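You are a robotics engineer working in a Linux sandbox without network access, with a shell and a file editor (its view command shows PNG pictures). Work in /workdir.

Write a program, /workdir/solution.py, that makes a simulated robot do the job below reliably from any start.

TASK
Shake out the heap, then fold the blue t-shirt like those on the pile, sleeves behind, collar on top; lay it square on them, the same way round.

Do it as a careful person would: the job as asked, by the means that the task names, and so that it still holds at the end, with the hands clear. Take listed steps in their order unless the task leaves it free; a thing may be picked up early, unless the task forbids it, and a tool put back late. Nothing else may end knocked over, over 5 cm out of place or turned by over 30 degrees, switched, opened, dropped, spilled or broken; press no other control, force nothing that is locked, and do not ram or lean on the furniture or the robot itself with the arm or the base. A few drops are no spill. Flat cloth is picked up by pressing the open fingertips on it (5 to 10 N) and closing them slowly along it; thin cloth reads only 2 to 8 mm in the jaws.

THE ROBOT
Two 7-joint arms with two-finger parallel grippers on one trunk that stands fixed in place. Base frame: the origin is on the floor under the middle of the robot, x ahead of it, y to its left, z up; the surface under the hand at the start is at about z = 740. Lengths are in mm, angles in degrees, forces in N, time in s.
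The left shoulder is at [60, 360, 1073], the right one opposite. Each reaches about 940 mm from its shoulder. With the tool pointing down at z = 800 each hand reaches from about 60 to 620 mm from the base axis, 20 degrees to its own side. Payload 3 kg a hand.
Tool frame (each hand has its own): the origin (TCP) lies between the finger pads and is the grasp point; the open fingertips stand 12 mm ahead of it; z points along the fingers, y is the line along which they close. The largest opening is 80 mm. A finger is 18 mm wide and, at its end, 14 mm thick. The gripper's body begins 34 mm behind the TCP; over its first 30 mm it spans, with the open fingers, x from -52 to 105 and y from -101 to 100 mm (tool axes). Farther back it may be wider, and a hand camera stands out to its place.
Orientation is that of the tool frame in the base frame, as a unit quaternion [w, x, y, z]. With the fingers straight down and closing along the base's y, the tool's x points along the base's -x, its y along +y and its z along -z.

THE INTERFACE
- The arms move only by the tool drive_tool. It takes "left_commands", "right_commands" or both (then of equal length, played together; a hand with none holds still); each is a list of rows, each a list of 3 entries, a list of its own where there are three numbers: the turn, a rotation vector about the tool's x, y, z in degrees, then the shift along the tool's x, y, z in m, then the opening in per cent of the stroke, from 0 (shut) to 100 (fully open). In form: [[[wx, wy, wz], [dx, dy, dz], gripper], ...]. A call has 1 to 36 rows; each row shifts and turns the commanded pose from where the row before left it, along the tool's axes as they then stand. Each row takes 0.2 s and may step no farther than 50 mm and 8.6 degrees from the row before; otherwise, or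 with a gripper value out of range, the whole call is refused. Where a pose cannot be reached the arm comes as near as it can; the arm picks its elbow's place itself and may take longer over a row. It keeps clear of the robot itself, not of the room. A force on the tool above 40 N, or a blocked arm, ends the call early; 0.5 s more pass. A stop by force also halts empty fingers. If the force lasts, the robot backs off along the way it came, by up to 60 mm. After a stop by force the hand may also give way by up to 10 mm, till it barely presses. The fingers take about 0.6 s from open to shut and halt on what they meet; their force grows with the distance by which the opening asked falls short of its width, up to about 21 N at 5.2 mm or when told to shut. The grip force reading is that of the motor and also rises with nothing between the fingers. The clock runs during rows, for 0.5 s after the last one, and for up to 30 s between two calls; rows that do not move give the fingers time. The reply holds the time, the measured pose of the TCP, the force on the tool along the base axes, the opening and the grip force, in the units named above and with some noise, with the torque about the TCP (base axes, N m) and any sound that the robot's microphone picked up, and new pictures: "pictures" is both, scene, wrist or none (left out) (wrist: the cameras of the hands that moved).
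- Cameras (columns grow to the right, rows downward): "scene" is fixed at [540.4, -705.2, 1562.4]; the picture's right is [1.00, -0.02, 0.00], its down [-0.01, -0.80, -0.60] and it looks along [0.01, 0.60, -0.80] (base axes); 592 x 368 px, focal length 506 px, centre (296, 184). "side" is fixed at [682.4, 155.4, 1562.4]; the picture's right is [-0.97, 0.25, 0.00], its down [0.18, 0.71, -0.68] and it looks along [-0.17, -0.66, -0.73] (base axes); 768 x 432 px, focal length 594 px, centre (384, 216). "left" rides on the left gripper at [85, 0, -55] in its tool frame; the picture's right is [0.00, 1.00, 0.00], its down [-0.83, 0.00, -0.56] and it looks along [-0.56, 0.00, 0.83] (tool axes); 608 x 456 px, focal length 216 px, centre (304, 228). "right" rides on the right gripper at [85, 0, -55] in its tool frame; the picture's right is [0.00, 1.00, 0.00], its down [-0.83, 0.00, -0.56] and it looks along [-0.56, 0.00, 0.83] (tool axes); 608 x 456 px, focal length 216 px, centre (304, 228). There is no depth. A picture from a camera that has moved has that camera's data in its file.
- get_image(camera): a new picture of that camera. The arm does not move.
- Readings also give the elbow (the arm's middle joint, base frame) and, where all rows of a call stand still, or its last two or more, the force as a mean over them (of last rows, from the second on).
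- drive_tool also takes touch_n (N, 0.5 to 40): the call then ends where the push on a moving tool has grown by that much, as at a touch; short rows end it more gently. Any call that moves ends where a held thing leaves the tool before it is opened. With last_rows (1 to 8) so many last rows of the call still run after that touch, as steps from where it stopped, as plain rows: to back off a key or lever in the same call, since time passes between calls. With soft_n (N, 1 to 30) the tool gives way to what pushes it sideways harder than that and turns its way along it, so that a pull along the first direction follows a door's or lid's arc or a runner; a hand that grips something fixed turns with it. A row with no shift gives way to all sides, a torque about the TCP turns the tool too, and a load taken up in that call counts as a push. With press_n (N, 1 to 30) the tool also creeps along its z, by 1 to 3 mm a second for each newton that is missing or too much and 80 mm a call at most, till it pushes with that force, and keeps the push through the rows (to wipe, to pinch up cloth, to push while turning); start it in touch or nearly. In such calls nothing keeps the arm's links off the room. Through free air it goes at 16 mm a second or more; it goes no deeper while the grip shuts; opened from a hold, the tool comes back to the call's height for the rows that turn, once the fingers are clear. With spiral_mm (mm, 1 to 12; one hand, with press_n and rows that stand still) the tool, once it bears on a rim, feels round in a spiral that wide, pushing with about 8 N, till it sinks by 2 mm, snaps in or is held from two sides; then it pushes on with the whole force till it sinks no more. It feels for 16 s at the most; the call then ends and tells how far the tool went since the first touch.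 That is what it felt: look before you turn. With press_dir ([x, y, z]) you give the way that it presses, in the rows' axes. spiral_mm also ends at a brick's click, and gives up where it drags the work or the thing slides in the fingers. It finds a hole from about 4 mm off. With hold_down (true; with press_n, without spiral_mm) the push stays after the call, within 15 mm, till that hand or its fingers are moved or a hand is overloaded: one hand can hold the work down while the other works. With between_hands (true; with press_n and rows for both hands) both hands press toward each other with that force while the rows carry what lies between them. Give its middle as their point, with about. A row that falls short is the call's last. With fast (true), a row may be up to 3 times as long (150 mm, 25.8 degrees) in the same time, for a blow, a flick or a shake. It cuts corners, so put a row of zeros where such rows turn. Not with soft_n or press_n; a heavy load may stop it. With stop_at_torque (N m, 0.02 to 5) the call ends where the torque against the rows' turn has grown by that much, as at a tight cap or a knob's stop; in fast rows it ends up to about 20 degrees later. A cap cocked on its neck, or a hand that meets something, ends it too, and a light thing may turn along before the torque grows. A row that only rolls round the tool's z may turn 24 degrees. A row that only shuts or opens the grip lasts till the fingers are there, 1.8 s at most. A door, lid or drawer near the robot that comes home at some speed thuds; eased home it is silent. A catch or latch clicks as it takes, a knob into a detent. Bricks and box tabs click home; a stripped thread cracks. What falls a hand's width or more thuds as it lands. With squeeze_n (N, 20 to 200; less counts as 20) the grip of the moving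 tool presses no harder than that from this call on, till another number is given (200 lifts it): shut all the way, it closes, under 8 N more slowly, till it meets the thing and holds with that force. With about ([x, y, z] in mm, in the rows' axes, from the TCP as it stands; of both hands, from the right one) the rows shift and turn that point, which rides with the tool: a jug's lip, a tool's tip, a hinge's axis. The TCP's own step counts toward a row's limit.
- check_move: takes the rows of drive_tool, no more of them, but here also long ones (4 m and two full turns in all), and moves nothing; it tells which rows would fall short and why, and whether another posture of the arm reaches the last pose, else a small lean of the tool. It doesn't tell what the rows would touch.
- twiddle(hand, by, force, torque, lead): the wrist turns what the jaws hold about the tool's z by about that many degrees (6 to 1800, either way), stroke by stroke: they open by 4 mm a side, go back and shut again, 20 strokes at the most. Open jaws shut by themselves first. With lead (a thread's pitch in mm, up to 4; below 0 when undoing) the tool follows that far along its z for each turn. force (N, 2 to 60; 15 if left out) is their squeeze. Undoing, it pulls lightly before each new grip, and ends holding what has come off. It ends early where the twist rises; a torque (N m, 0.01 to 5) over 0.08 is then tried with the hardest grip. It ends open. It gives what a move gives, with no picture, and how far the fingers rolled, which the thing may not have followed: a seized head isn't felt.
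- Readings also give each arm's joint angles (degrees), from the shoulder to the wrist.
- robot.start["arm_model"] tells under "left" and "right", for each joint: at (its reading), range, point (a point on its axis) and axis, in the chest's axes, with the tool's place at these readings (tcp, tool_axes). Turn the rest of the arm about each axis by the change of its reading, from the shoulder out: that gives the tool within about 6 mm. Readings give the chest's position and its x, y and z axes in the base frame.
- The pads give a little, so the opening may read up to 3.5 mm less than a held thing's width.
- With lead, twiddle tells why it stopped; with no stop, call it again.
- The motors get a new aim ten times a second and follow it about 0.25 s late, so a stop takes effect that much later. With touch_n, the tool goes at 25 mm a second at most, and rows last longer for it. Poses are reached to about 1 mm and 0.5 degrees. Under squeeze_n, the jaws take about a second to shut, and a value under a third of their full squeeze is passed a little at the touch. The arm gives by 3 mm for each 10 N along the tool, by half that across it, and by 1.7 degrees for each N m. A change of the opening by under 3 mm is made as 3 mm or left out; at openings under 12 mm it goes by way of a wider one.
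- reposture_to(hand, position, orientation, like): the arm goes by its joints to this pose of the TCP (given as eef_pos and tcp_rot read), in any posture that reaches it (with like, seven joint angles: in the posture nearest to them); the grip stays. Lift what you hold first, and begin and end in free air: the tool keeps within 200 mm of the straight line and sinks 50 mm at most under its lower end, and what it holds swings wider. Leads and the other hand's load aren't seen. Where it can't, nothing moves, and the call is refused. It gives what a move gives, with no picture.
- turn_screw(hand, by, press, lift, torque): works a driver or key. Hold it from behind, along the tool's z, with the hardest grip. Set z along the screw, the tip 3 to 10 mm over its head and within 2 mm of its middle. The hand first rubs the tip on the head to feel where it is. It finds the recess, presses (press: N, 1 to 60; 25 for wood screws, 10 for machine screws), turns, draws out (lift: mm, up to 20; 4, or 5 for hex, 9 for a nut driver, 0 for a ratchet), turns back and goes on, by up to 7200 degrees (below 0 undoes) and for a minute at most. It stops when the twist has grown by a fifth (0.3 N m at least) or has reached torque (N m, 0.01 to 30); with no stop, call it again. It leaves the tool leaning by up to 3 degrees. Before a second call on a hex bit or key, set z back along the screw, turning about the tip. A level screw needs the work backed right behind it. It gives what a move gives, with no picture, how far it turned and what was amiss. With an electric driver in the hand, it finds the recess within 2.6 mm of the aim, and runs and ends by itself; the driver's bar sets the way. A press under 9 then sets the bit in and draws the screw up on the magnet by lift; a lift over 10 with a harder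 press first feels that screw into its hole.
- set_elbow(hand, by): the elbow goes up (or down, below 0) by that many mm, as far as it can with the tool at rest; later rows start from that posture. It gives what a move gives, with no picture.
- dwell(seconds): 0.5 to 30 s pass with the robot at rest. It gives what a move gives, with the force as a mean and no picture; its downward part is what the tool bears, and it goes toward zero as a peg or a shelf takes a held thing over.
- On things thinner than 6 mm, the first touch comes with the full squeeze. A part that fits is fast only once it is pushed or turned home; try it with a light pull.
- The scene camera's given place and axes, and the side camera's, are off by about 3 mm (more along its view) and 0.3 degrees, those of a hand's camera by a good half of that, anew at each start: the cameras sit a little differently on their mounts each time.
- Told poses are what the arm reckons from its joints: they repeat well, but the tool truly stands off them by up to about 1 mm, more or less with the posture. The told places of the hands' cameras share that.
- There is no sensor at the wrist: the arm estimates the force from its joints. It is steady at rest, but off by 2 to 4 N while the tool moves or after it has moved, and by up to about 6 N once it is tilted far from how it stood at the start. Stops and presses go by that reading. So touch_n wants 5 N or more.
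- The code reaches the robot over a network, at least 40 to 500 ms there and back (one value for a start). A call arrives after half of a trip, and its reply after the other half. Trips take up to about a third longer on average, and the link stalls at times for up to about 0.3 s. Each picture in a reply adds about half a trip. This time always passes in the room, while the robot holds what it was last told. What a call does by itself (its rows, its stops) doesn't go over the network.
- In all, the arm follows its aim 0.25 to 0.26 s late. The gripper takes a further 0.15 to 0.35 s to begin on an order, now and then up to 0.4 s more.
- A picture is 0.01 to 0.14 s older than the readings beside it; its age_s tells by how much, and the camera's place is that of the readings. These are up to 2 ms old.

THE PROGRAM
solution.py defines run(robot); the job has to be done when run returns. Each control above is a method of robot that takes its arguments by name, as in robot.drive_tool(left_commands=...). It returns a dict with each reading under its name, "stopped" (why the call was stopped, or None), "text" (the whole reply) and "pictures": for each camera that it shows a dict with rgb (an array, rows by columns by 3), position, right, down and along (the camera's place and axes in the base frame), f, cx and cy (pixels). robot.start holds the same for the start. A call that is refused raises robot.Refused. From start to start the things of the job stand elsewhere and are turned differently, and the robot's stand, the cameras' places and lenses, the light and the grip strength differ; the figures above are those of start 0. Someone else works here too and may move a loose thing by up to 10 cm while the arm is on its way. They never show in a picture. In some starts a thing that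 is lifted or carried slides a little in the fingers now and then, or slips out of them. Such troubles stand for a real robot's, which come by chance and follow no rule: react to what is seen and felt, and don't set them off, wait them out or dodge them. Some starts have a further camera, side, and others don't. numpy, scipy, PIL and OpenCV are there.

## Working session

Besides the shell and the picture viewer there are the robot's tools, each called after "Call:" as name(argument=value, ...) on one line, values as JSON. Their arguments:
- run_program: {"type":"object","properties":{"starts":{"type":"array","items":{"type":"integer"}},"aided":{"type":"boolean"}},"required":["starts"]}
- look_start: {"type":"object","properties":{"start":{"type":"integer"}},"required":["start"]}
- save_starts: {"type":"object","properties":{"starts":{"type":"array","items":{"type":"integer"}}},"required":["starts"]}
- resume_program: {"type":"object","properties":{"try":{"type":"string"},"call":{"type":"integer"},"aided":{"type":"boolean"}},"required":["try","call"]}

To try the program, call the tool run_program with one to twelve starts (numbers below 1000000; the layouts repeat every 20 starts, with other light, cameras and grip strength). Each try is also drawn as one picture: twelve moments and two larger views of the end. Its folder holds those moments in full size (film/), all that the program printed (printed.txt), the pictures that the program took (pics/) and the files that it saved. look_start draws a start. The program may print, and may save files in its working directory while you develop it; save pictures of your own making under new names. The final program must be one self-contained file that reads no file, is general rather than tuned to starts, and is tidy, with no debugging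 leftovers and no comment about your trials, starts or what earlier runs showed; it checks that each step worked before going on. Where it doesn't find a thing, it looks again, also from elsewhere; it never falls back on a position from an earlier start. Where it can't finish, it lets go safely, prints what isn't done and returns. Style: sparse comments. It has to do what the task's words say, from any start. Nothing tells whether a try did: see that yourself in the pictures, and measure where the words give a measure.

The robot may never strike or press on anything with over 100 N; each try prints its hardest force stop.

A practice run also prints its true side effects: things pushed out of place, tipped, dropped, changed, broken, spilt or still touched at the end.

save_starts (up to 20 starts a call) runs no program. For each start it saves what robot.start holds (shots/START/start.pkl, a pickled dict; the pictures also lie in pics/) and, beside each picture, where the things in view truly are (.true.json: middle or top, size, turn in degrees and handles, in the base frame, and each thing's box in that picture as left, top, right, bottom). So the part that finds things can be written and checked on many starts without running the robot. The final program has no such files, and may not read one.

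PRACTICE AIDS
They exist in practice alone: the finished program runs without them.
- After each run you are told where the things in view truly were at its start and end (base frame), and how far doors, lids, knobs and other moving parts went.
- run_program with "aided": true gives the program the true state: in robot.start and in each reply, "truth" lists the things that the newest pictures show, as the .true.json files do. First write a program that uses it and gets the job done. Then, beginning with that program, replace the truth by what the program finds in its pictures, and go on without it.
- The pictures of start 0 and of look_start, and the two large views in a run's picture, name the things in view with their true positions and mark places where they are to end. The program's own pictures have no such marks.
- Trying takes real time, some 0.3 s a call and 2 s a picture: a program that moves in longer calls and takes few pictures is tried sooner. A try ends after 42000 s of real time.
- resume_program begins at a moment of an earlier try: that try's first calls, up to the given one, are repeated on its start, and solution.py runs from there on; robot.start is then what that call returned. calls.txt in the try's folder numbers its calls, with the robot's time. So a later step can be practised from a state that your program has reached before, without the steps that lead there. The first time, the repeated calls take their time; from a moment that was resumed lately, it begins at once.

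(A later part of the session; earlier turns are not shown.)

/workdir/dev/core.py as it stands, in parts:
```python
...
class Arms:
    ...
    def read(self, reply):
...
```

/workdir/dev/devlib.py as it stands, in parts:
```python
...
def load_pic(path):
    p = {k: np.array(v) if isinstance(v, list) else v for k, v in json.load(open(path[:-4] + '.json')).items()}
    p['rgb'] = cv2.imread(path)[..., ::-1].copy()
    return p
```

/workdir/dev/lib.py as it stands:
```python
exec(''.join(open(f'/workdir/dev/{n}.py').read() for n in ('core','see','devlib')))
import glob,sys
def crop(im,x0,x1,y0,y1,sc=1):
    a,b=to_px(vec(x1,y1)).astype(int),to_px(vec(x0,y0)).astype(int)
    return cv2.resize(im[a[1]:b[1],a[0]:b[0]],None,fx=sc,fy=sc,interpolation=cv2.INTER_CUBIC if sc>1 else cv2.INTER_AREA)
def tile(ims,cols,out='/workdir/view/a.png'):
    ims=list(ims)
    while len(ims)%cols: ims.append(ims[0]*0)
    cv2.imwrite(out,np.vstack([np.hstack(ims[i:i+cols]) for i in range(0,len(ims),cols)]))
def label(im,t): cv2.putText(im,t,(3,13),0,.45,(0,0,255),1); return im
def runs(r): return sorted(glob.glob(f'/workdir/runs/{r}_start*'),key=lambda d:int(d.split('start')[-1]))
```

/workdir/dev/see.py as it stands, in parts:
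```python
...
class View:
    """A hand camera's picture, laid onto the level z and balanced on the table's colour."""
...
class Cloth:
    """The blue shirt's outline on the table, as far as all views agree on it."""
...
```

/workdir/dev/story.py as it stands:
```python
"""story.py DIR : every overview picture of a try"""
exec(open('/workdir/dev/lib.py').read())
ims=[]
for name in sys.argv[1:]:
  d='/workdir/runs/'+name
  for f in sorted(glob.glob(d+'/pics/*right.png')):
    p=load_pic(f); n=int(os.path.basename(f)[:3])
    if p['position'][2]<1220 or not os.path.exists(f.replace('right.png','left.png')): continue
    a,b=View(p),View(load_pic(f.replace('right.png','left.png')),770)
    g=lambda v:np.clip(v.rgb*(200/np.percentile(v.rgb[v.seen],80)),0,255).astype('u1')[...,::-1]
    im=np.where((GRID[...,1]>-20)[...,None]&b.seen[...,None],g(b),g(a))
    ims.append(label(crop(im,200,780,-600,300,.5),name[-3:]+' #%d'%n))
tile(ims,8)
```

Call:
run_program(starts=[701400,712521,723647,734750,745871,756992,768117,779238,781348,792474,803589,814695], aided=false)

```text
start 701400: the program ran to its end; ended at 397 s after 111 calls; force stops 0; side effects: none; picture: runs/021_start701400/film.png
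truly, at the start (base frame, mm): blue t-shirt middle [653.0, -291.0, 772.0], its own corners (two of the hem, then the upper outer ends) [[574.0, -295.0, 741.0], [646.0, -286.0, 741.0], [702.0, -389.0, 741.0], [598.0, -214.0, 741.0]], the middle of its top edge [737.0, -313.0, 745.0], 20% lying open; folded pink t-shirt middle [602.0, 95.0, 771.0], turned -100.0 degrees; folded yellow t-shirt middle [604.0, 89.0, 750.0], turned -101.0 degrees
truly, at the end (base frame, mm): blue t-shirt middle [582.0, 103.0, 797.0], its own corners (two of the hem, then the upper outer ends) [[663.0, 123.0, 785.0], [625.0, 38.0, 787.0], [603.0, 109.0, 786.0], [633.0, 84.0, 794.0]], the middle of its top edge [706.0, 73.0, 783.0], 30% lying open; folded pink t-shirt middle [602.0, 95.0, 771.0], turned -100.0 degrees; folded yellow t-shirt middle [604.0, 89.0, 750.0], turned -101.0 degrees; washing basket middle [883.0, 101.0, 770.0], turned -95.0 degrees

start 712521: the program ran to its end; ended at 700 s after 231 calls; force stops 0; side effects: none; picture: runs/021_start712521/film.png
truly, at the start (base frame, mm): blue t-shirt middle [653.0, -291.0, 772.0], its own corners (two of the hem, then the upper outer ends) [[574.0, -295.0, 741.0], [646.0, -286.0, 741.0], [702.0, -389.0, 741.0], [598.0, -214.0, 741.0]], the middle of its top edge [737.0, -313.0, 745.0], 20% lying open; folded pink t-shirt middle [616.0, 90.0, 771.0], turned -88.0 degrees; folded yellow t-shirt middle [620.0, 92.0, 750.0], turned -89.0 degrees
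truly, at the end (base frame, mm): blue t-shirt middle [589.0, 85.0, 798.0], its own corners (two of the hem, then the upper outer ends) [[668.0, 119.0, 787.0], [666.0, 62.0, 794.0], [633.0, 36.0, 793.0], [594.0, 108.0, 798.0]], the middle of its top edge [714.0, 93.0, 783.0], 26% lying open; folded pink t-shirt middle [616.0, 90.0, 771.0], turned -88.0 degrees; folded yellow t-shirt middle [620.0, 92.0, 750.0], turned -89.0 degrees; washing basket middle [894.0, 105.0, 770.0], turned -92.0 degrees

start 723647: the program ran to its end; ended at 1476 s after 499 calls; force stops 0; side effects: none; picture: runs/021_start723647/film.png
truly, at the start (base frame, mm): blue t-shirt middle [650.0, -237.0, 775.0], its own corners (two of the hem, then the upper outer ends) [[657.0, -193.0, 741.0], [677.0, -243.0, 742.0], [659.0, -353.0, 741.0], [592.0, -197.0, 741.0]], the middle of its top edge [649.0, -267.0, 796.0], 19% lying open; folded pink t-shirt middle [589.0, 181.0, 771.0], turned -85.0 degrees; folded yellow t-shirt middle [594.0, 185.0, 750.0], turned -86.0 degrees
truly, at the end (base frame, mm): blue t-shirt middle [572.0, 176.0, 798.0], its own corners (two of the hem, then the upper outer ends) [[651.0, 223.0, 786.0], [639.0, 126.0, 787.0], [605.0, 158.0, 796.0], [603.0, 202.0, 800.0]], the middle of its top edge [695.0, 176.0, 785.0], 26% lying open; folded pink t-shirt middle [589.0, 181.0, 771.0], turned -85.0 degrees; folded yellow t-shirt middle [594.0, 185.0, 750.0], turned -86.0 degrees

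start 734750: the program ran to its end; ended at 318 s after 96 calls; force stops 0; side effects: none; picture: runs/021_start734750/film.png
truly, at the start (base frame, mm): blue t-shirt middle [647.0, -259.0, 772.0], its own corners (two of the hem, then the upper outer ends) [[726.0, -255.0, 741.0], [654.0, -264.0, 741.0], [598.0, -161.0, 741.0], [702.0, -336.0, 741.0]], the middle of its top edge [563.0, -237.0, 745.0], 21% lying open; folded pink t-shirt middle [613.0, 167.0, 771.0], turned -81.0 degrees; folded yellow t-shirt middle [616.0, 174.0, 750.0], turned -82.0 degrees
truly, at the end (base frame, mm): blue t-shirt middle [589.0, 164.0, 798.0], its own corners (two of the hem, then the upper outer ends) [[644.0, 217.0, 783.0], [663.0, 148.0, 784.0], [588.0, 179.0, 796.0], [617.0, 139.0, 815.0]], the middle of its top edge [717.0, 180.0, 783.0], 28% lying open; folded pink t-shirt middle [613.0, 167.0, 771.0], turned -81.0 degrees; folded yellow t-shirt middle [616.0, 174.0, 750.0], turned -82.0 degrees; washing basket middle [899.0, 172.0, 770.0], turned -88.0 degrees

start 745871: the program ran to its end; ended at 757 s after 245 calls; force stops 0; side effects: none; picture: runs/021_start745871/film.png
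truly, at the start (base frame, mm): blue t-shirt middle [653.0, -291.0, 772.0], its own corners (two of the hem, then the upper outer ends) [[574.0, -295.0, 741.0], [646.0, -286.0, 741.0], [702.0, -389.0, 741.0], [598.0, -214.0, 741.0]], the middle of its top edge [737.0, -313.0, 745.0], 20% lying open; folded pink t-shirt middle [599.0, 76.0, 771.0], turned -78.0 degrees; folded yellow t-shirt middle [602.0, 83.0, 750.0], turned -79.0 degrees
truly, at the end (base frame, mm): blue t-shirt middle [583.0, 69.0, 796.0], its own corners (two of the hem, then the upper outer ends) [[646.0, 145.0, 788.0], [676.0, 32.0, 789.0], [594.0, 103.0, 786.0], [614.0, 30.0, 807.0]], the middle of its top edge [704.0, 83.0, 783.0], 29% lying open; folded pink t-shirt middle [599.0, 76.0, 771.0], turned -78.0 degrees; folded yellow t-shirt middle [602.0, 83.0, 750.0], turned -79.0 degrees

start 756992: the program ran to its end; ended at 1125 s after 361 calls; force stops 0; side effects: none; picture: runs/021_start756992/film.png
truly, at the start (base frame, mm): blue t-shirt middle [647.0, -209.0, 772.0], its own corners (two of the hem, then the upper outer ends) [[726.0, -205.0, 741.0], [654.0, -214.0, 741.0], [598.0, -111.0, 741.0], [702.0, -286.0, 741.0]], the middle of its top edge [563.0, -187.0, 745.0], 21% lying open; folded pink t-shirt middle [592.0, 178.0, 771.0], turned -94.0 degrees; folded yellow t-shirt middle [594.0, 175.0, 750.0], turned -95.0 degrees
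truly, at the end (base frame, mm): blue t-shirt middle [574.0, 182.0, 798.0], its own corners (two of the hem, then the upper outer ends) [[614.0, 278.0, 805.0], [623.0, 117.0, 793.0], [621.0, 164.0, 793.0], [625.0, 230.0, 784.0]], the middle of its top edge [696.0, 182.0, 783.0], 29% lying open; folded pink t-shirt middle [592.0, 178.0, 771.0], turned -94.0 degrees; folded yellow t-shirt middle [594.0, 175.0, 750.0], turned -95.0 degrees

start 768117: the program ran to its end; ended at 391 s after 129 calls; force stops 0; side effects: none; picture: runs/021_start768117/film.png
truly, at the start (base frame, mm): blue t-shirt middle [650.0, -287.0, 775.0], its own corners (two of the hem, then the upper outer ends) [[657.0, -243.0, 741.0], [677.0, -293.0, 742.0], [659.0, -403.0, 741.0], [592.0, -247.0, 741.0]], the middle of its top edge [649.0, -317.0, 796.0], 19% lying open; folded pink t-shirt middle [599.0, 133.0, 771.0], turned -107.0 degrees; folded yellow t-shirt middle [600.0, 132.0, 750.0], turned -108.0 degrees; washing basket middle [898.0, 112.0, 770.0], turned -87.0 degrees
truly, at the end (base frame, mm): blue t-shirt middle [589.0, 132.0, 798.0], its own corners (two of the hem, then the upper outer ends) [[676.0, 132.0, 789.0], [640.0, 77.0, 787.0], [614.0, 95.0, 798.0], [610.0, 148.0, 802.0]], the middle of its top edge [706.0, 96.0, 782.0], 27% lying open; folded pink t-shirt middle [599.0, 133.0, 771.0], turned -107.0 degrees; folded yellow t-shirt middle [600.0, 132.0, 750.0], turned -108.0 degrees

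start 779238: the program ran to its end; ended at 278 s after 94 calls; force stops 0; side effects: none; picture: runs/021_start779238/film.png
truly, at the start (base frame, mm): blue t-shirt middle [650.0, -287.0, 775.0], its own corners (two of the hem, then the upper outer ends) [[657.0, -243.0, 741.0], [677.0, -293.0, 742.0], [659.0, -403.0, 741.0], [592.0, -247.0, 741.0]], the middle of its top edge [649.0, -317.0, 796.0], 19% lying open; folded pink t-shirt middle [623.0, 99.0, 771.0], turned -87.0 degrees; folded yellow t-shirt middle [627.0, 102.0, 750.0], turned -88.0 degrees
truly, at the end (base frame, mm): blue t-shirt middle [601.0, 93.0, 798.0], its own corners (two of the hem, then the upper outer ends) [[667.0, 116.0, 784.0], [664.0, 44.0, 795.0], [616.0, 112.0, 791.0], [618.0, 68.0, 815.0]], the middle of its top edge [727.0, 81.0, 783.0], 28% lying open; folded pink t-shirt middle [623.0, 99.0, 771.0], turned -87.0 degrees; folded yellow t-shirt middle [627.0, 102.0, 750.0], turned -88.0 degrees; washing basket middle [893.0, 95.0, 770.0], turned -90.0 degrees

start 781348: the program ran to its end; ended at 599 s after 202 calls; force stops 0; side effects: none; picture: runs/021_start781348/film.png
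truly, at the start (base frame, mm): blue t-shirt middle [650.0, -313.0, 775.0], its own corners (two of the hem, then the upper outer ends) [[643.0, -357.0, 741.0], [623.0, -307.0, 742.0], [640.0, -197.0, 741.0], [708.0, -353.0, 741.0]], the middle of its top edge [651.0, -283.0, 796.0], 18% lying open; folded pink t-shirt middle [628.0, 79.0, 771.0], turned -82.0 degrees; folded yellow t-shirt middle [632.0, 85.0, 750.0], turned -83.0 degrees; washing basket middle [891.0, 92.0, 770.0], turned -90.0 degrees
truly, at the end (base frame, mm): blue t-shirt middle [614.0, 73.0, 797.0], its own corners (two of the hem, then the upper outer ends) [[692.0, 96.0, 797.0], [698.0, 51.0, 787.0], [616.0, 99.0, 791.0], [660.0, 39.0, 810.0]], the middle of its top edge [735.0, 82.0, 783.0], 27% lying open; folded pink t-shirt middle [628.0, 79.0, 771.0], turned -82.0 degrees; folded yellow t-shirt middle [632.0, 85.0, 750.0], turned -83.0 degrees; washing basket middle [891.0, 92.0, 770.0], turned -90.0 degrees

start 792474: the program ran to its end; ended at 745 s after 220 calls; force stops 0; side effects: none; picture: runs/021_start792474/film.png
truly, at the start (base frame, mm): blue t-shirt middle [650.0, -313.0, 775.0], its own corners (two of the hem, then the upper outer ends) [[643.0, -357.0, 741.0], [623.0, -307.0, 742.0], [640.0, -197.0, 741.0], [708.0, -353.0, 741.0]], the middle of its top edge [651.0, -283.0, 796.0], 18% lying open; folded pink t-shirt middle [626.0, 113.0, 771.0], turned -99.0 degrees; folded yellow t-shirt middle [628.0, 106.0, 750.0], turned -100.0 degrees; washing basket middle [895.0, 91.0, 770.0], turned -90.0 degrees
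truly, at the end (base frame, mm): blue t-shirt middle [599.0, 115.0, 798.0], its own corners (two of the hem, then the upper outer ends) [[678.0, 159.0, 786.0], [637.0, 65.0, 792.0], [630.0, 126.0, 785.0], [637.0, 105.0, 792.0]], the middle of its top edge [732.0, 113.0, 783.0], 29% lying open; folded pink t-shirt middle [626.0, 113.0, 771.0], turned -99.0 degrees; folded yellow t-shirt middle [628.0, 106.0, 750.0], turned -100.0 degrees; washing basket middle [895.0, 91.0, 770.0], turned -90.0 degrees

start 803589: the program ran to its end; ended at 322 s after 99 calls; force stops 0; side effects: none; picture: runs/021_start803589/film.png
truly, at the start (base frame, mm): blue t-shirt middle [653.0, -291.0, 772.0], its own corners (two of the hem, then the upper outer ends) [[574.0, -295.0, 741.0], [646.0, -286.0, 741.0], [702.0, -389.0, 741.0], [598.0, -214.0, 741.0]], the middle of its top edge [737.0, -313.0, 745.0], 20% lying open; folded pink t-shirt middle [617.0, 133.0, 771.0], turned -79.0 degrees; folded yellow t-shirt middle [620.0, 140.0, 750.0], turned -80.0 degrees; washing basket middle [892.0, 116.0, 770.0], turned -91.0 degrees
truly, at the end (base frame, mm): blue t-shirt middle [601.0, 131.0, 798.0], its own corners (two of the hem, then the upper outer ends) [[683.0, 237.0, 787.0], [675.0, 103.0, 797.0], [624.0, 135.0, 792.0], [594.0, 158.0, 798.0]], the middle of its top edge [710.0, 153.0, 783.0], 27% lying open; folded pink t-shirt middle [617.0, 133.0, 771.0], turned -79.0 degrees; folded yellow t-shirt middle [620.0, 140.0, 750.0], turned -80.0 degrees; washing basket middle [892.0, 116.0, 770.0], turned -91.0 degrees

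start 814695: the program ran to its end; ended at 788 s after 230 calls; force stops 0; side effects: none; picture: runs/021_start814695/film.png
truly, at the start (base frame, mm): blue t-shirt middle [650.0, -263.0, 775.0], its own corners (two of the hem, then the upper outer ends) [[643.0, -307.0, 741.0], [623.0, -257.0, 742.0], [640.0, -147.0, 741.0], [708.0, -303.0, 741.0]], the middle of its top edge [651.0, -233.0, 796.0], 18% lying open; folded pink t-shirt middle [624.0, 167.0, 771.0], turned -112.0 degrees; folded yellow t-shirt middle [624.0, 169.0, 750.0], turned -113.0 degrees
truly, at the end (base frame, mm): blue t-shirt middle [600.0, 177.0, 798.0], its own corners (two of the hem, then the upper outer ends) [[657.0, 166.0, 788.0], [661.0, 137.0, 789.0], [612.0, 183.0, 803.0], [606.0, 142.0, 809.0]], the middle of its top edge [720.0, 150.0, 783.0], 27% lying open; folded pink t-shirt middle [624.0, 167.0, 771.0], turned -112.0 degrees; folded yellow t-shirt middle [624.0, 169.0, 750.0], turned -113.0 degrees; washing basket middle [904.0, 167.0, 770.0], turned -88.0 degrees
```

```bash
cd /workdir && cmp solution.py dev/final_021.py && python3 dev/t_attempts.py 021 && cp view/a.png view/b.png && python3 dev/judge.py 021 | cut -c1-130; cat runs/021_*/printed.txt
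```

```text
701400 146 OK  [237. 194.] [ 1. 11.  6.  2.] turn 2 bulge 4 collar -13/103 crease 0 half [230. 179.] 8
712521 140 REJ [227. 176.] [-2. -9.  1.  6.] turn 1 bulge 5 collar 10/100 crease 240 half [224. 171.] 4
712521 277 OK  [233. 170.] [-4. -5.  8. -3.] turn 1 bulge 7 collar -1/103 crease 0 half [225. 160.] 10
723647 163 REJ [228. 191.] [-14.  10.  12.   4.] turn 2 bulge 8 collar -16/94 crease 72 half [228. 176.] 9
723647 287 REJ [225. 201.] [-9. 16.  0. 11.] turn 4 bulge 5 collar -14/102 crease 0 half [217. 187.] 12
723647 419 REJ [232. 201.] [-3. -0.  6. 20.] turn -0 bulge 7 collar 7/104 crease 0 half [224. 183.] 6
723647 560 OK  [232. 173.] [-2. -6.  6.  4.] turn -2 bulge 9 collar -4/100 crease 0 half [221. 159.] 12
734750 129 OK  [233. 187.] [-3.  4.  8.  5.] turn 1 bulge 9 collar -7/106 crease 0 half [227. 178.] 11
745871 156 REJ [232. 195.] [ 4.  1. -0. 13.] turn 1 bulge 4 collar -1/103 crease 92 half [225. 179.] 8
745871 291 OK  [233. 201.] [ 1. 11.  3. 12.] turn 0 bulge 10 collar -10/107 crease 92 half [225. 179.] 11
756992 142 REJ [235. 197.] [ 1. 19.  7.  3.] turn -2 bulge 12 collar -16/102 crease 252 half [230. 184.] 2
756992 293 REJ [225. 189.] [-5. 19.  7.  1.] turn 6 bulge 5 collar -20/102 crease 52 half [226. 176.] 10
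756992 415 OK  [239. 193.] [ 0. 11. 11.  1.] turn 1 bulge 7 collar 9/106 crease 8 half [235. 177.] 10
768117 167 OK  [230. 174.] [ 1. -7. -1.  2.] turn -3 bulge 7 collar 13/119 crease 0 half [226. 168.] 11
779238 123 OK  [234. 186.] [2. 3. 5. 4.] turn -3 bulge 9 collar -14/100 crease 0 half [224. 182.] 7
781348 124 REJ [223. 177.] [ 4. -8. -8.  7.] turn -6 bulge 4 collar -6/104 crease 0 half [210. 175.] 3
781348 246 OK  [225. 178.] [ 0. -6. -3.  2.] turn -1 bulge 3 collar -3/101 crease 0 half [220. 171.] 5
792474 266 OK  [244. 186.] [ 0.  2. 15.  1.] turn -2 bulge 4 collar 17/100 crease 92 half [233. 164.] 5
803589 130 OK  [220. 184.] [-2. 12. -3.  1.] turn 6 bulge 5 collar -10/104 crease 0 half [221. 168.] 14
814695 123 REJ [237. 193.] [ 2. 15.  6.  4.] turn -2 bulge 10 collar -0/104 crease 48 half [226. 184.] 10
814695 279 OK  [233. 179.] [-3.  5.  8. -7.] turn 1 bulge 5 collar 12/100 crease 0 half [230. 167.] 2
701400 size [237. 194.] beyond far/left/near/right [ 1. 11.  6.  2.] turn 2.1 bulge 4 collar -13 
712521 size [233. 170.] beyond far/left/near/right [-4. -5.  8. -3.] turn 1.3 bulge 7 collar -1 
723647 size [232. 173.] beyond far/left/near/right [-2. -6.  6.  4.] turn -1.6 bulge 9 collar -4 
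734750 size [233. 187.] beyond far/left/near/right [-3.  4.  8.  5.] turn 0.7 bulge 9 collar -7 
745871 size [233. 201.] beyond far/left/near/right [ 1. 11.  3. 12.] turn 0.3 bulge 10 collar -10 
756992 size [239. 193.] beyond far/left/near/right [ 0. 11. 11.  1.] turn 1.3 bulge 7 collar 9 
768117 size [230. 174.] beyond far/left/near/right [ 1. -7. -1.  2.] turn -2.7 bulge 7 collar 13 
779238 size [234. 186.] beyond far/left/near/right [2. 3. 5. 4.] turn -3.5 bulge 9 collar -14 
781348 size [225. 178.] beyond far/left/near/right [ 0. -6. -3.  2.] turn -1.0 bulge 3 collar -3 
792474 size [244. 186.] beyond far/left/near/right [ 0.  2. 15.  1.] turn -1.6 bulge 4 collar 17 
803589 size [220. 184.] beyond far/left/near/right [-2. 12. -3.  1.] turn 5.6 bulge 5 collar -10 
814695 size [233. 179.] beyond far/left/near/right [-3.  5.  8. -7.] turn 1.0 bulge 5 collar 12 
```

View /workdir/view/a.png

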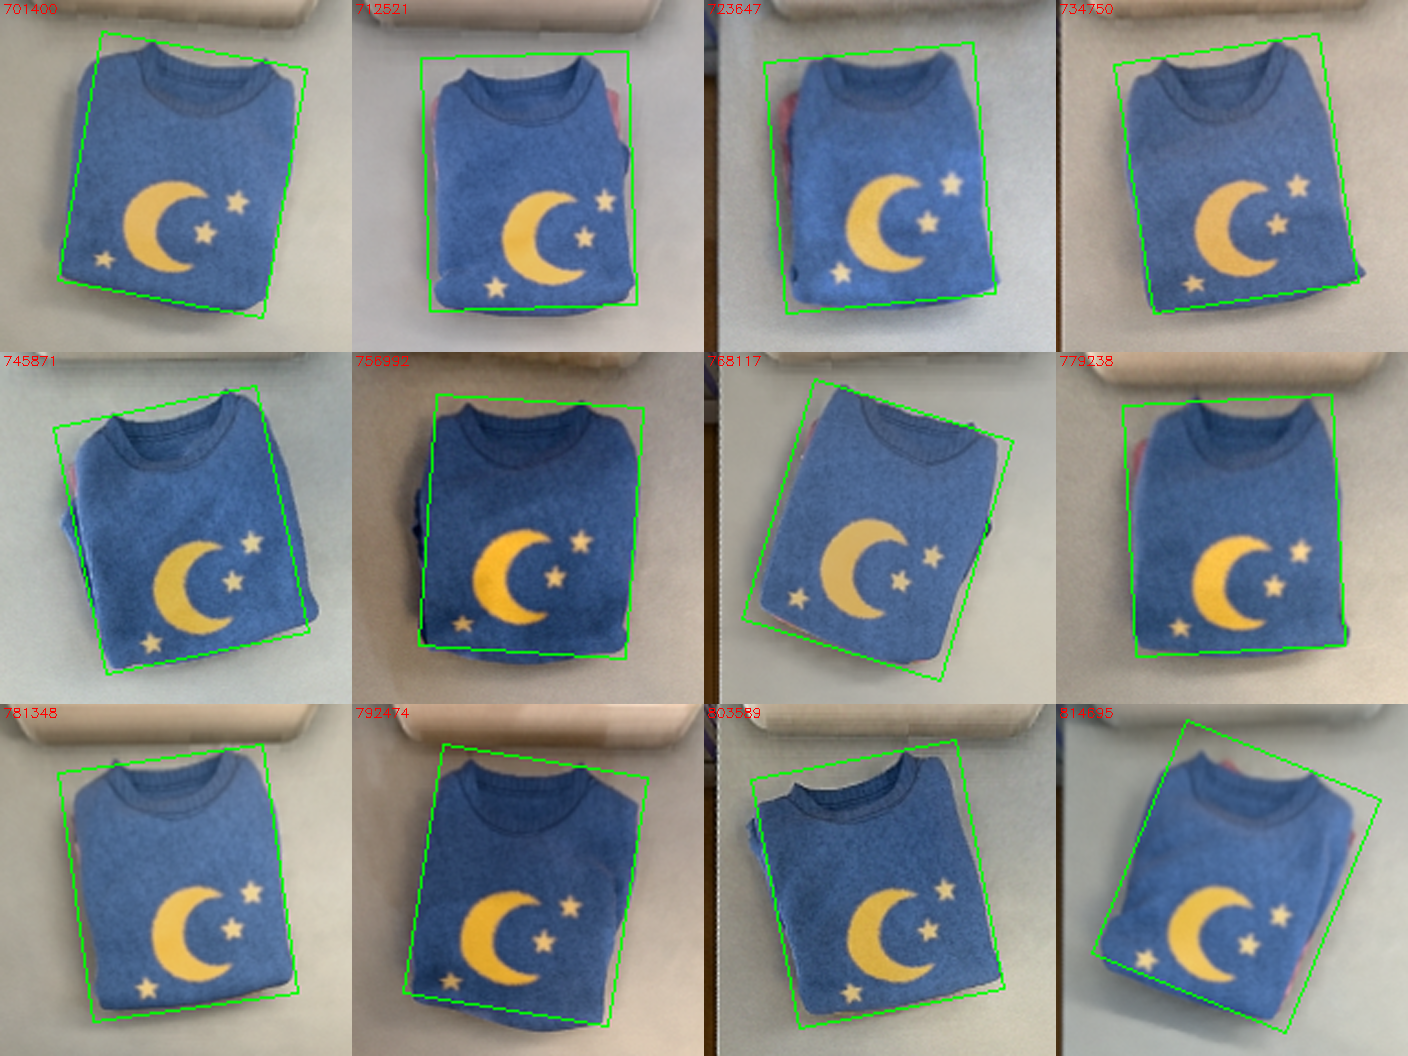

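```bash
cd /workdir && python3 dev/story.py 021_start792474 021_start814695 021_start701400 && python3 - <<'E'
exec(open('/workdir/dev/lib.py').read())
os.chdir('/tmp')
for d in runs('021'):
    out=[]
    for f in sorted(glob.glob(d+'/pics/*right.png')):
        p=load_pic(f)
        if p['position'][2]<1220 or not os.path.exists(f.replace('right.png','left.png')): continue
        try: c=Cloth(View(p))
        except Exception: out.append('?'); continue
        if c.centre[1]>0: out.append('PILE'); continue
        s=np.ptp(c.edge,axis=0)
        out.append('flat' if s[0]>400 and c.area>118e3 else 'strip' if s[0]>400 and c.area<80e3 else 'side' if s[0]>400 else 'wide' if s[1]>370 else 'cross' if s[0]>340 else 'far' if c.centre[1]<-480 else 'small')
    print(d[-6:],' '.join(out))
E
```

```text
701400 small small wide wide wide flat flat flat side side strip small PILE
712521 small small wide wide cross flat flat flat side side strip small PILE PILE small small far far far wide cross flat flat side side side strip small PILE
723647 small small wide wide wide strip flat flat flat side side strip small PILE PILE small small wide wide flat flat side side side strip small PILE PILE cross small wide wide wide flat flat flat side side strip small PILE PILE cross cross wide wide cross flat flat flat side side strip small small PILE
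734750 small small wide wide flat flat flat side side strip small PILE
745871 small small small small small wide wide wide flat flat side side side strip small PILE PILE small small wide wide wide flat flat flat side side strip small PILE
756992 small small wide wide flat flat flat flat side side strip small small PILE PILE small small wide wide wide cross flat flat flat side side strip small PILE PILE small small wide wide cross flat flat flat side side strip small PILE
768117 small small wide wide wide cross flat flat flat side side strip small PILE
779238 small small wide wide flat flat flat side side strip small PILE
781348 small small wide flat flat side side side strip small small PILE PILE small small wide wide flat flat flat side side strip small PILE
792474 small small wide wide flat flat side side strip strip strip strip strip wide side wide wide cross flat flat flat side side strip small PILE
803589 small small wide cross flat flat flat side side strip small PILE
814695 small small wide wide flat flat flat side side strip small PILE PILE cross cross wide wide wide wide flat flat flat side side strip small PILE
```

View /workdir/view/a.png

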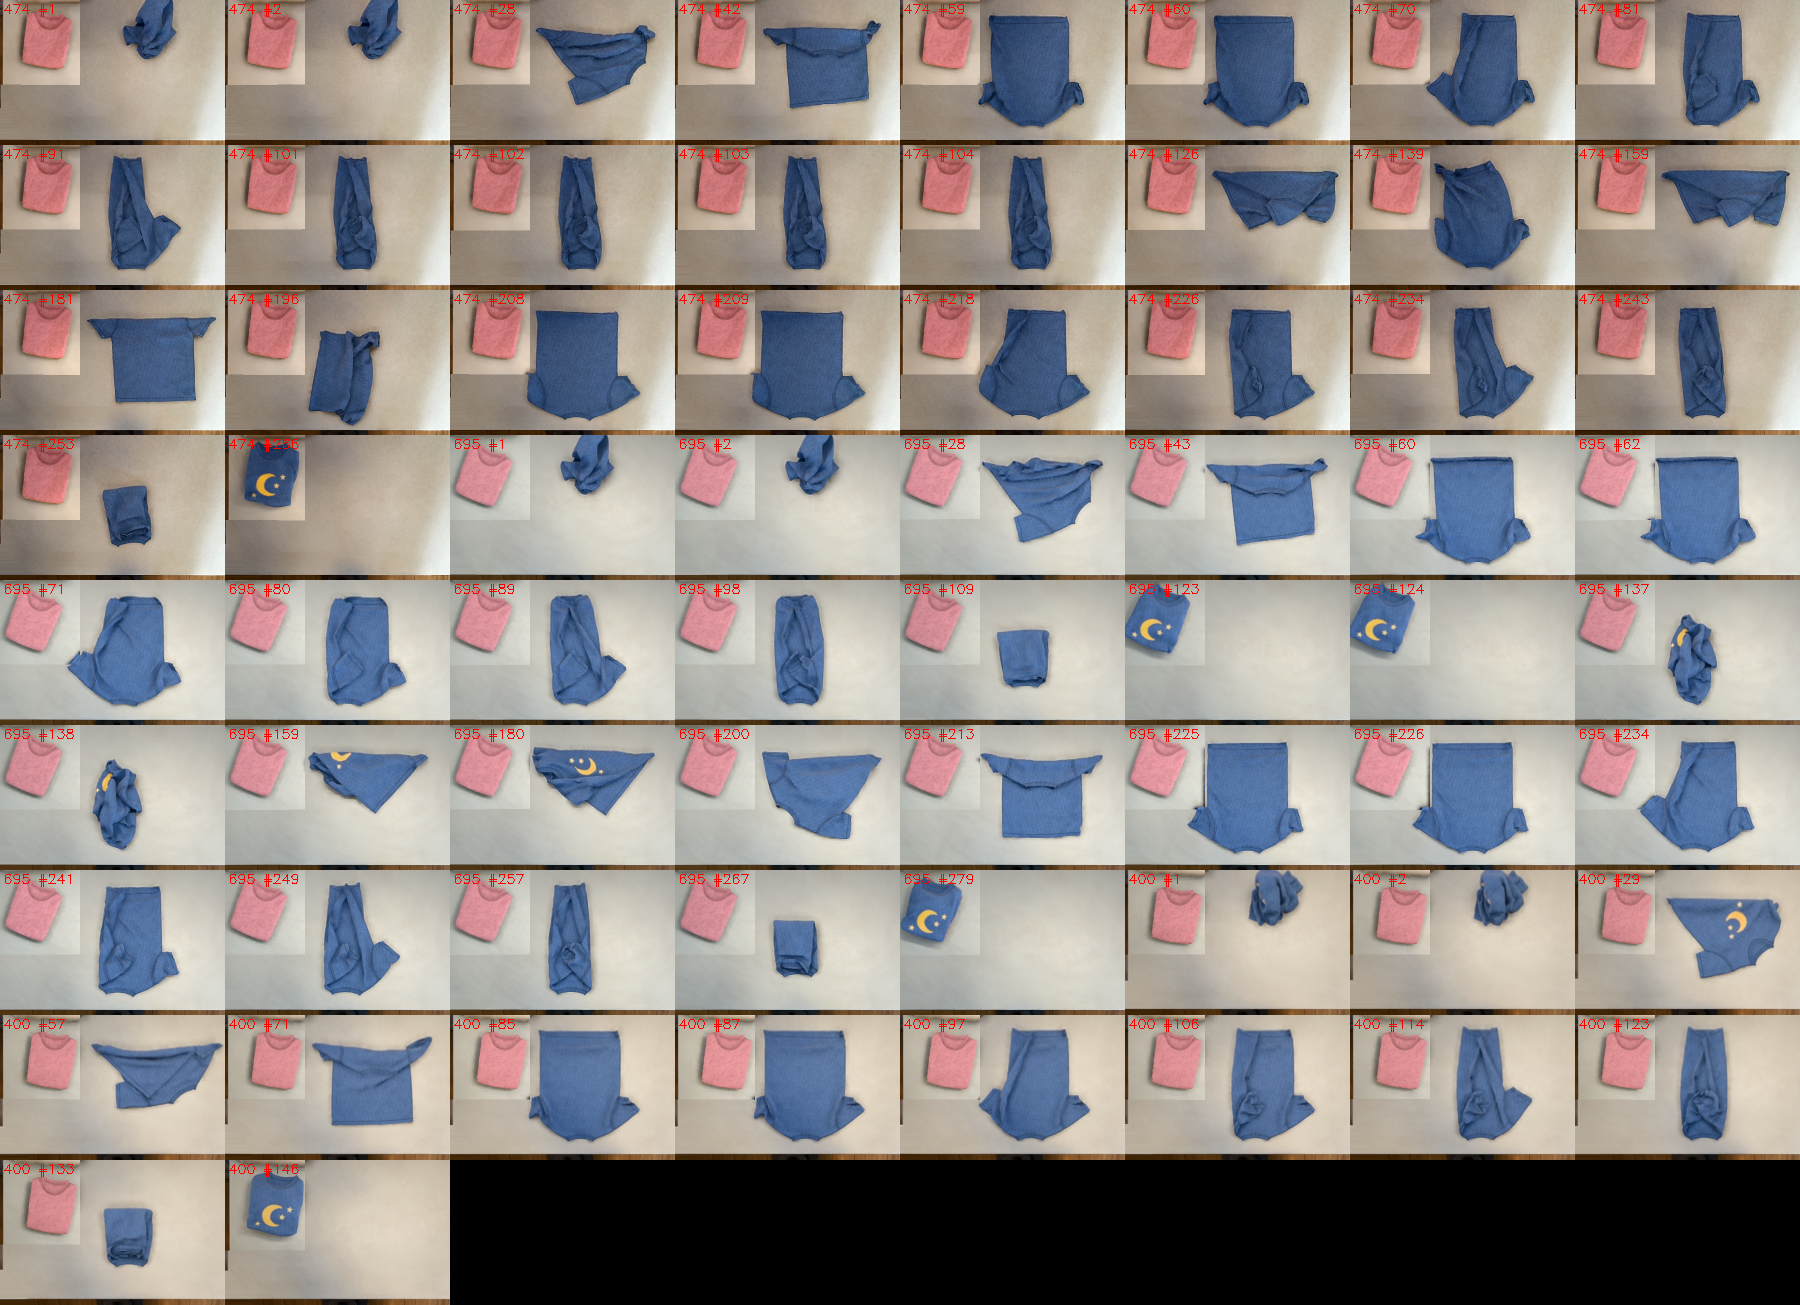

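```bash
cd /workdir && cat > /tmp/t.py <<'E'
exec(open('/workdir/dev/lib.py').read())
ims=[]
for n,a,b in ((745871,2,32),(712521,152,172),(781348,92,112)):
    for f in sorted(glob.glob(f'/workdir/runs/021_start{n}/pics/*.png')):
        k=int(os.path.basename(f)[:3]); p=load_pic(f)
        if a<=k<=b and not (f.endswith('left.png') and p['position'][1]>100):
            ims.append(label(cv2.resize(cv2.imread(f),(304,228)),f'{n} {os.path.basename(f)[:-4]}'))
tile(ims,6)
E
python3 /tmp/t.py; grep -n '#' solution.py; grep -n -E 'open\(|imread|imwrite|truth|print\(|^import|^from' solution.py; cmp solution.py runs/021_start701400/solution.py && echo same
```

```text
11:TIP = 12.0                  # fingertips ahead of the TCP
12:SHELF = (690.0, 1320.0)     # x and z of the wall shelf's lower front edge
51:# ---------------------------------------------------------------- arms
52:# A pose is [x, y, z, yaw, lean of the fingers toward +x, lean toward +y].
216:# ---------------------------------------------------------------- pictures
217:# Pictures are laid onto a map of the table: rows run toward -x, columns toward -y.
289:        self.seen = framed & (v < picture['cy'] + 50)    # the fingers show lower down
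372:# The shirt laid flat: across its width and up from the hem, about its middle.
519:    pile.size += 14     # the rounded edges lie in shade
535:# ---------------------------------------------------------------- the job
539:LOW = TABLE + TIP + 12      # the TCP's height where a corner is let go
541:TIME_LIMIT = 2000.0         # no new attempt is begun after this
552:    # ------------------------------------------------------------ looking
589:    # ------------------------------------------------------------ handling
689:    # ------------------------------------------------------------ shaking out
705:        cuffs = [] if self.took_cuff else cuffs     # the same grip again would give the same shape again
761:        back = self.pair(vec(380, self.lane), 1150, span)       # keeps the sleeve off the pile
811:    # ------------------------------------------------------------ folding
842:        slack = max(0, (222 if fill < .33 else 200) - side * v) / 2     # cloth that a pleat gives up when pulled
878:        neck = min(p[:, 0].min(), start + 100)      # lifting the hem draws the shoulders along
894:        aim = Frame(pile.at(0, -2), pile.angle - 1.5)      # the shirt settles turned a little to the left
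1:import contextlib
2:import math
3:from functools import partial
5:import cv2
6:import numpy as np
7:from scipy.spatial.transform import Rotation as Rot
303:    def shows_print(self, p):
748:            if not any(View(pictures[h]).shows_print(vec(420, self.lane)) for h in HANDS):
797:                    and not cloth.views[0].shows_print(frame.at(-75, 0)):
939:    print(f'Not done: the shirt is not folded neatly on the pile ({trouble}).')
same
```

View /workdir/view/a.png

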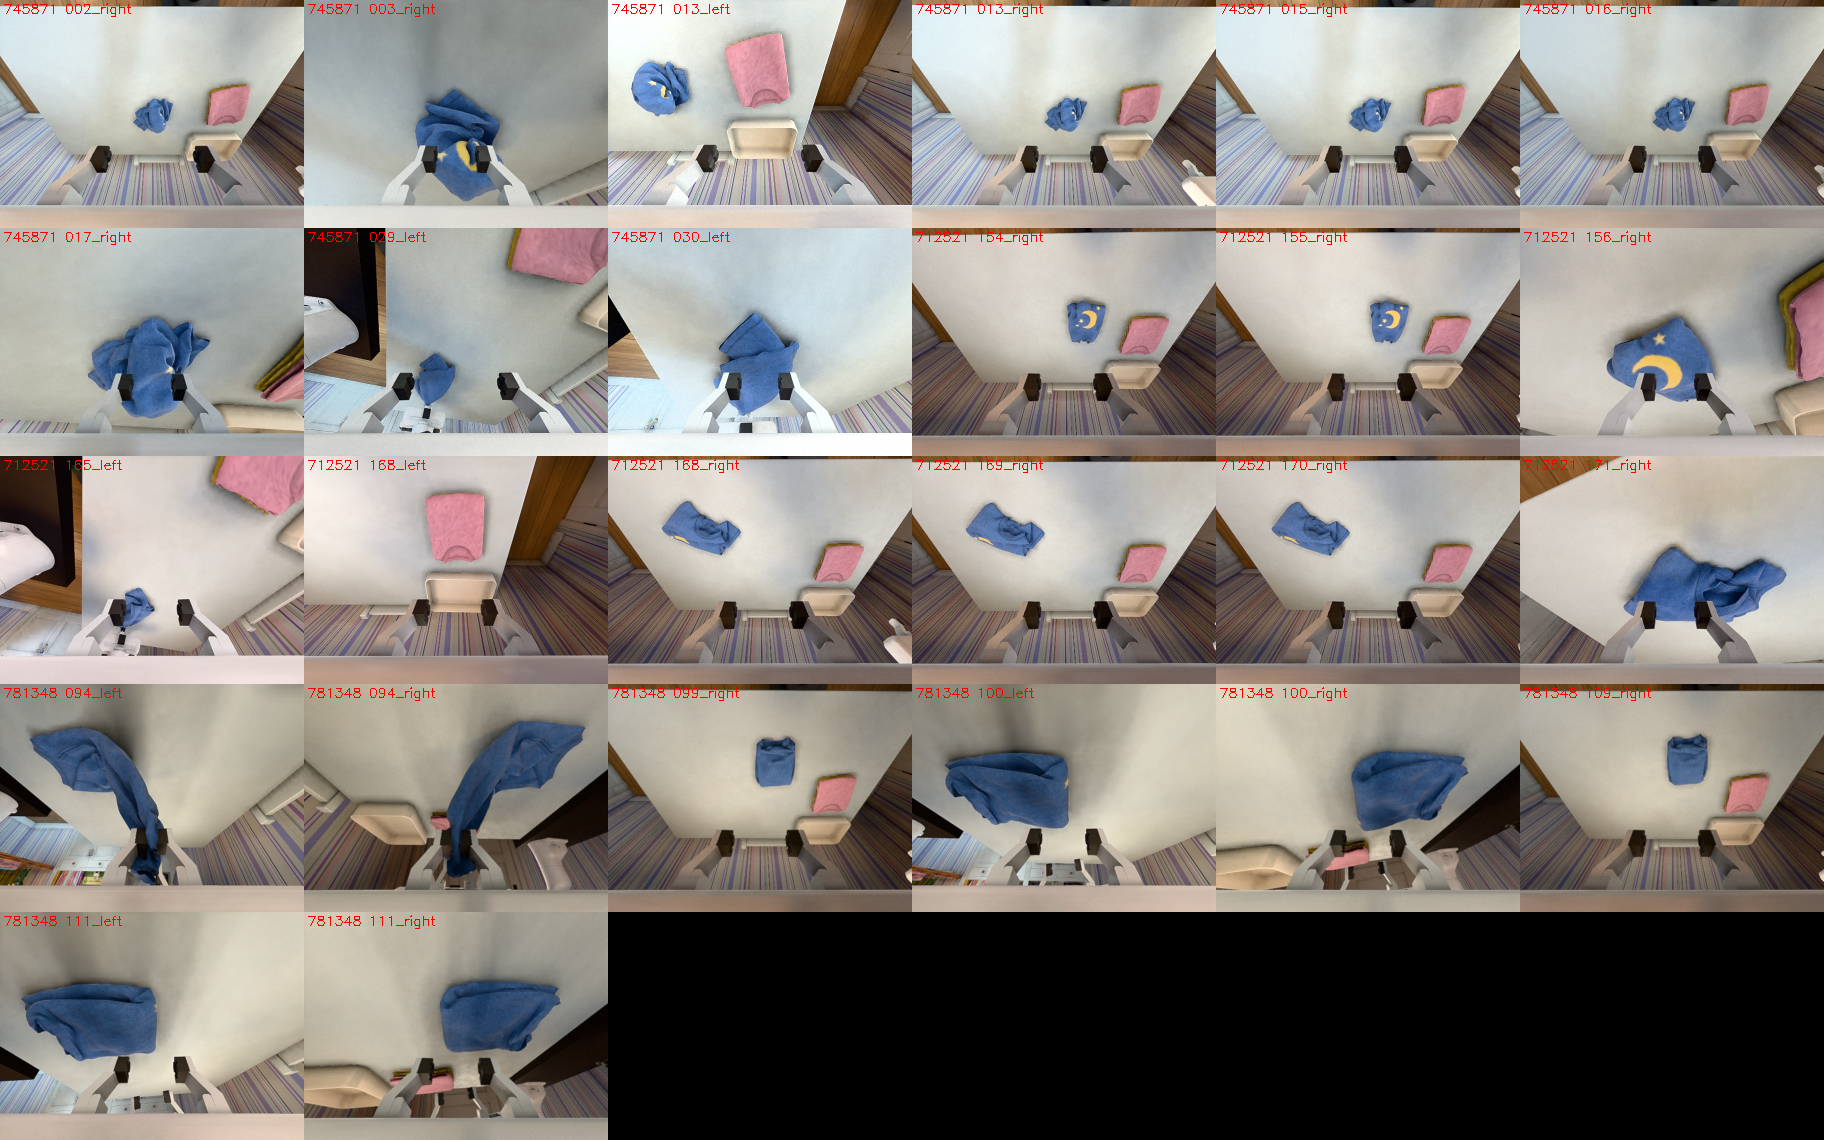

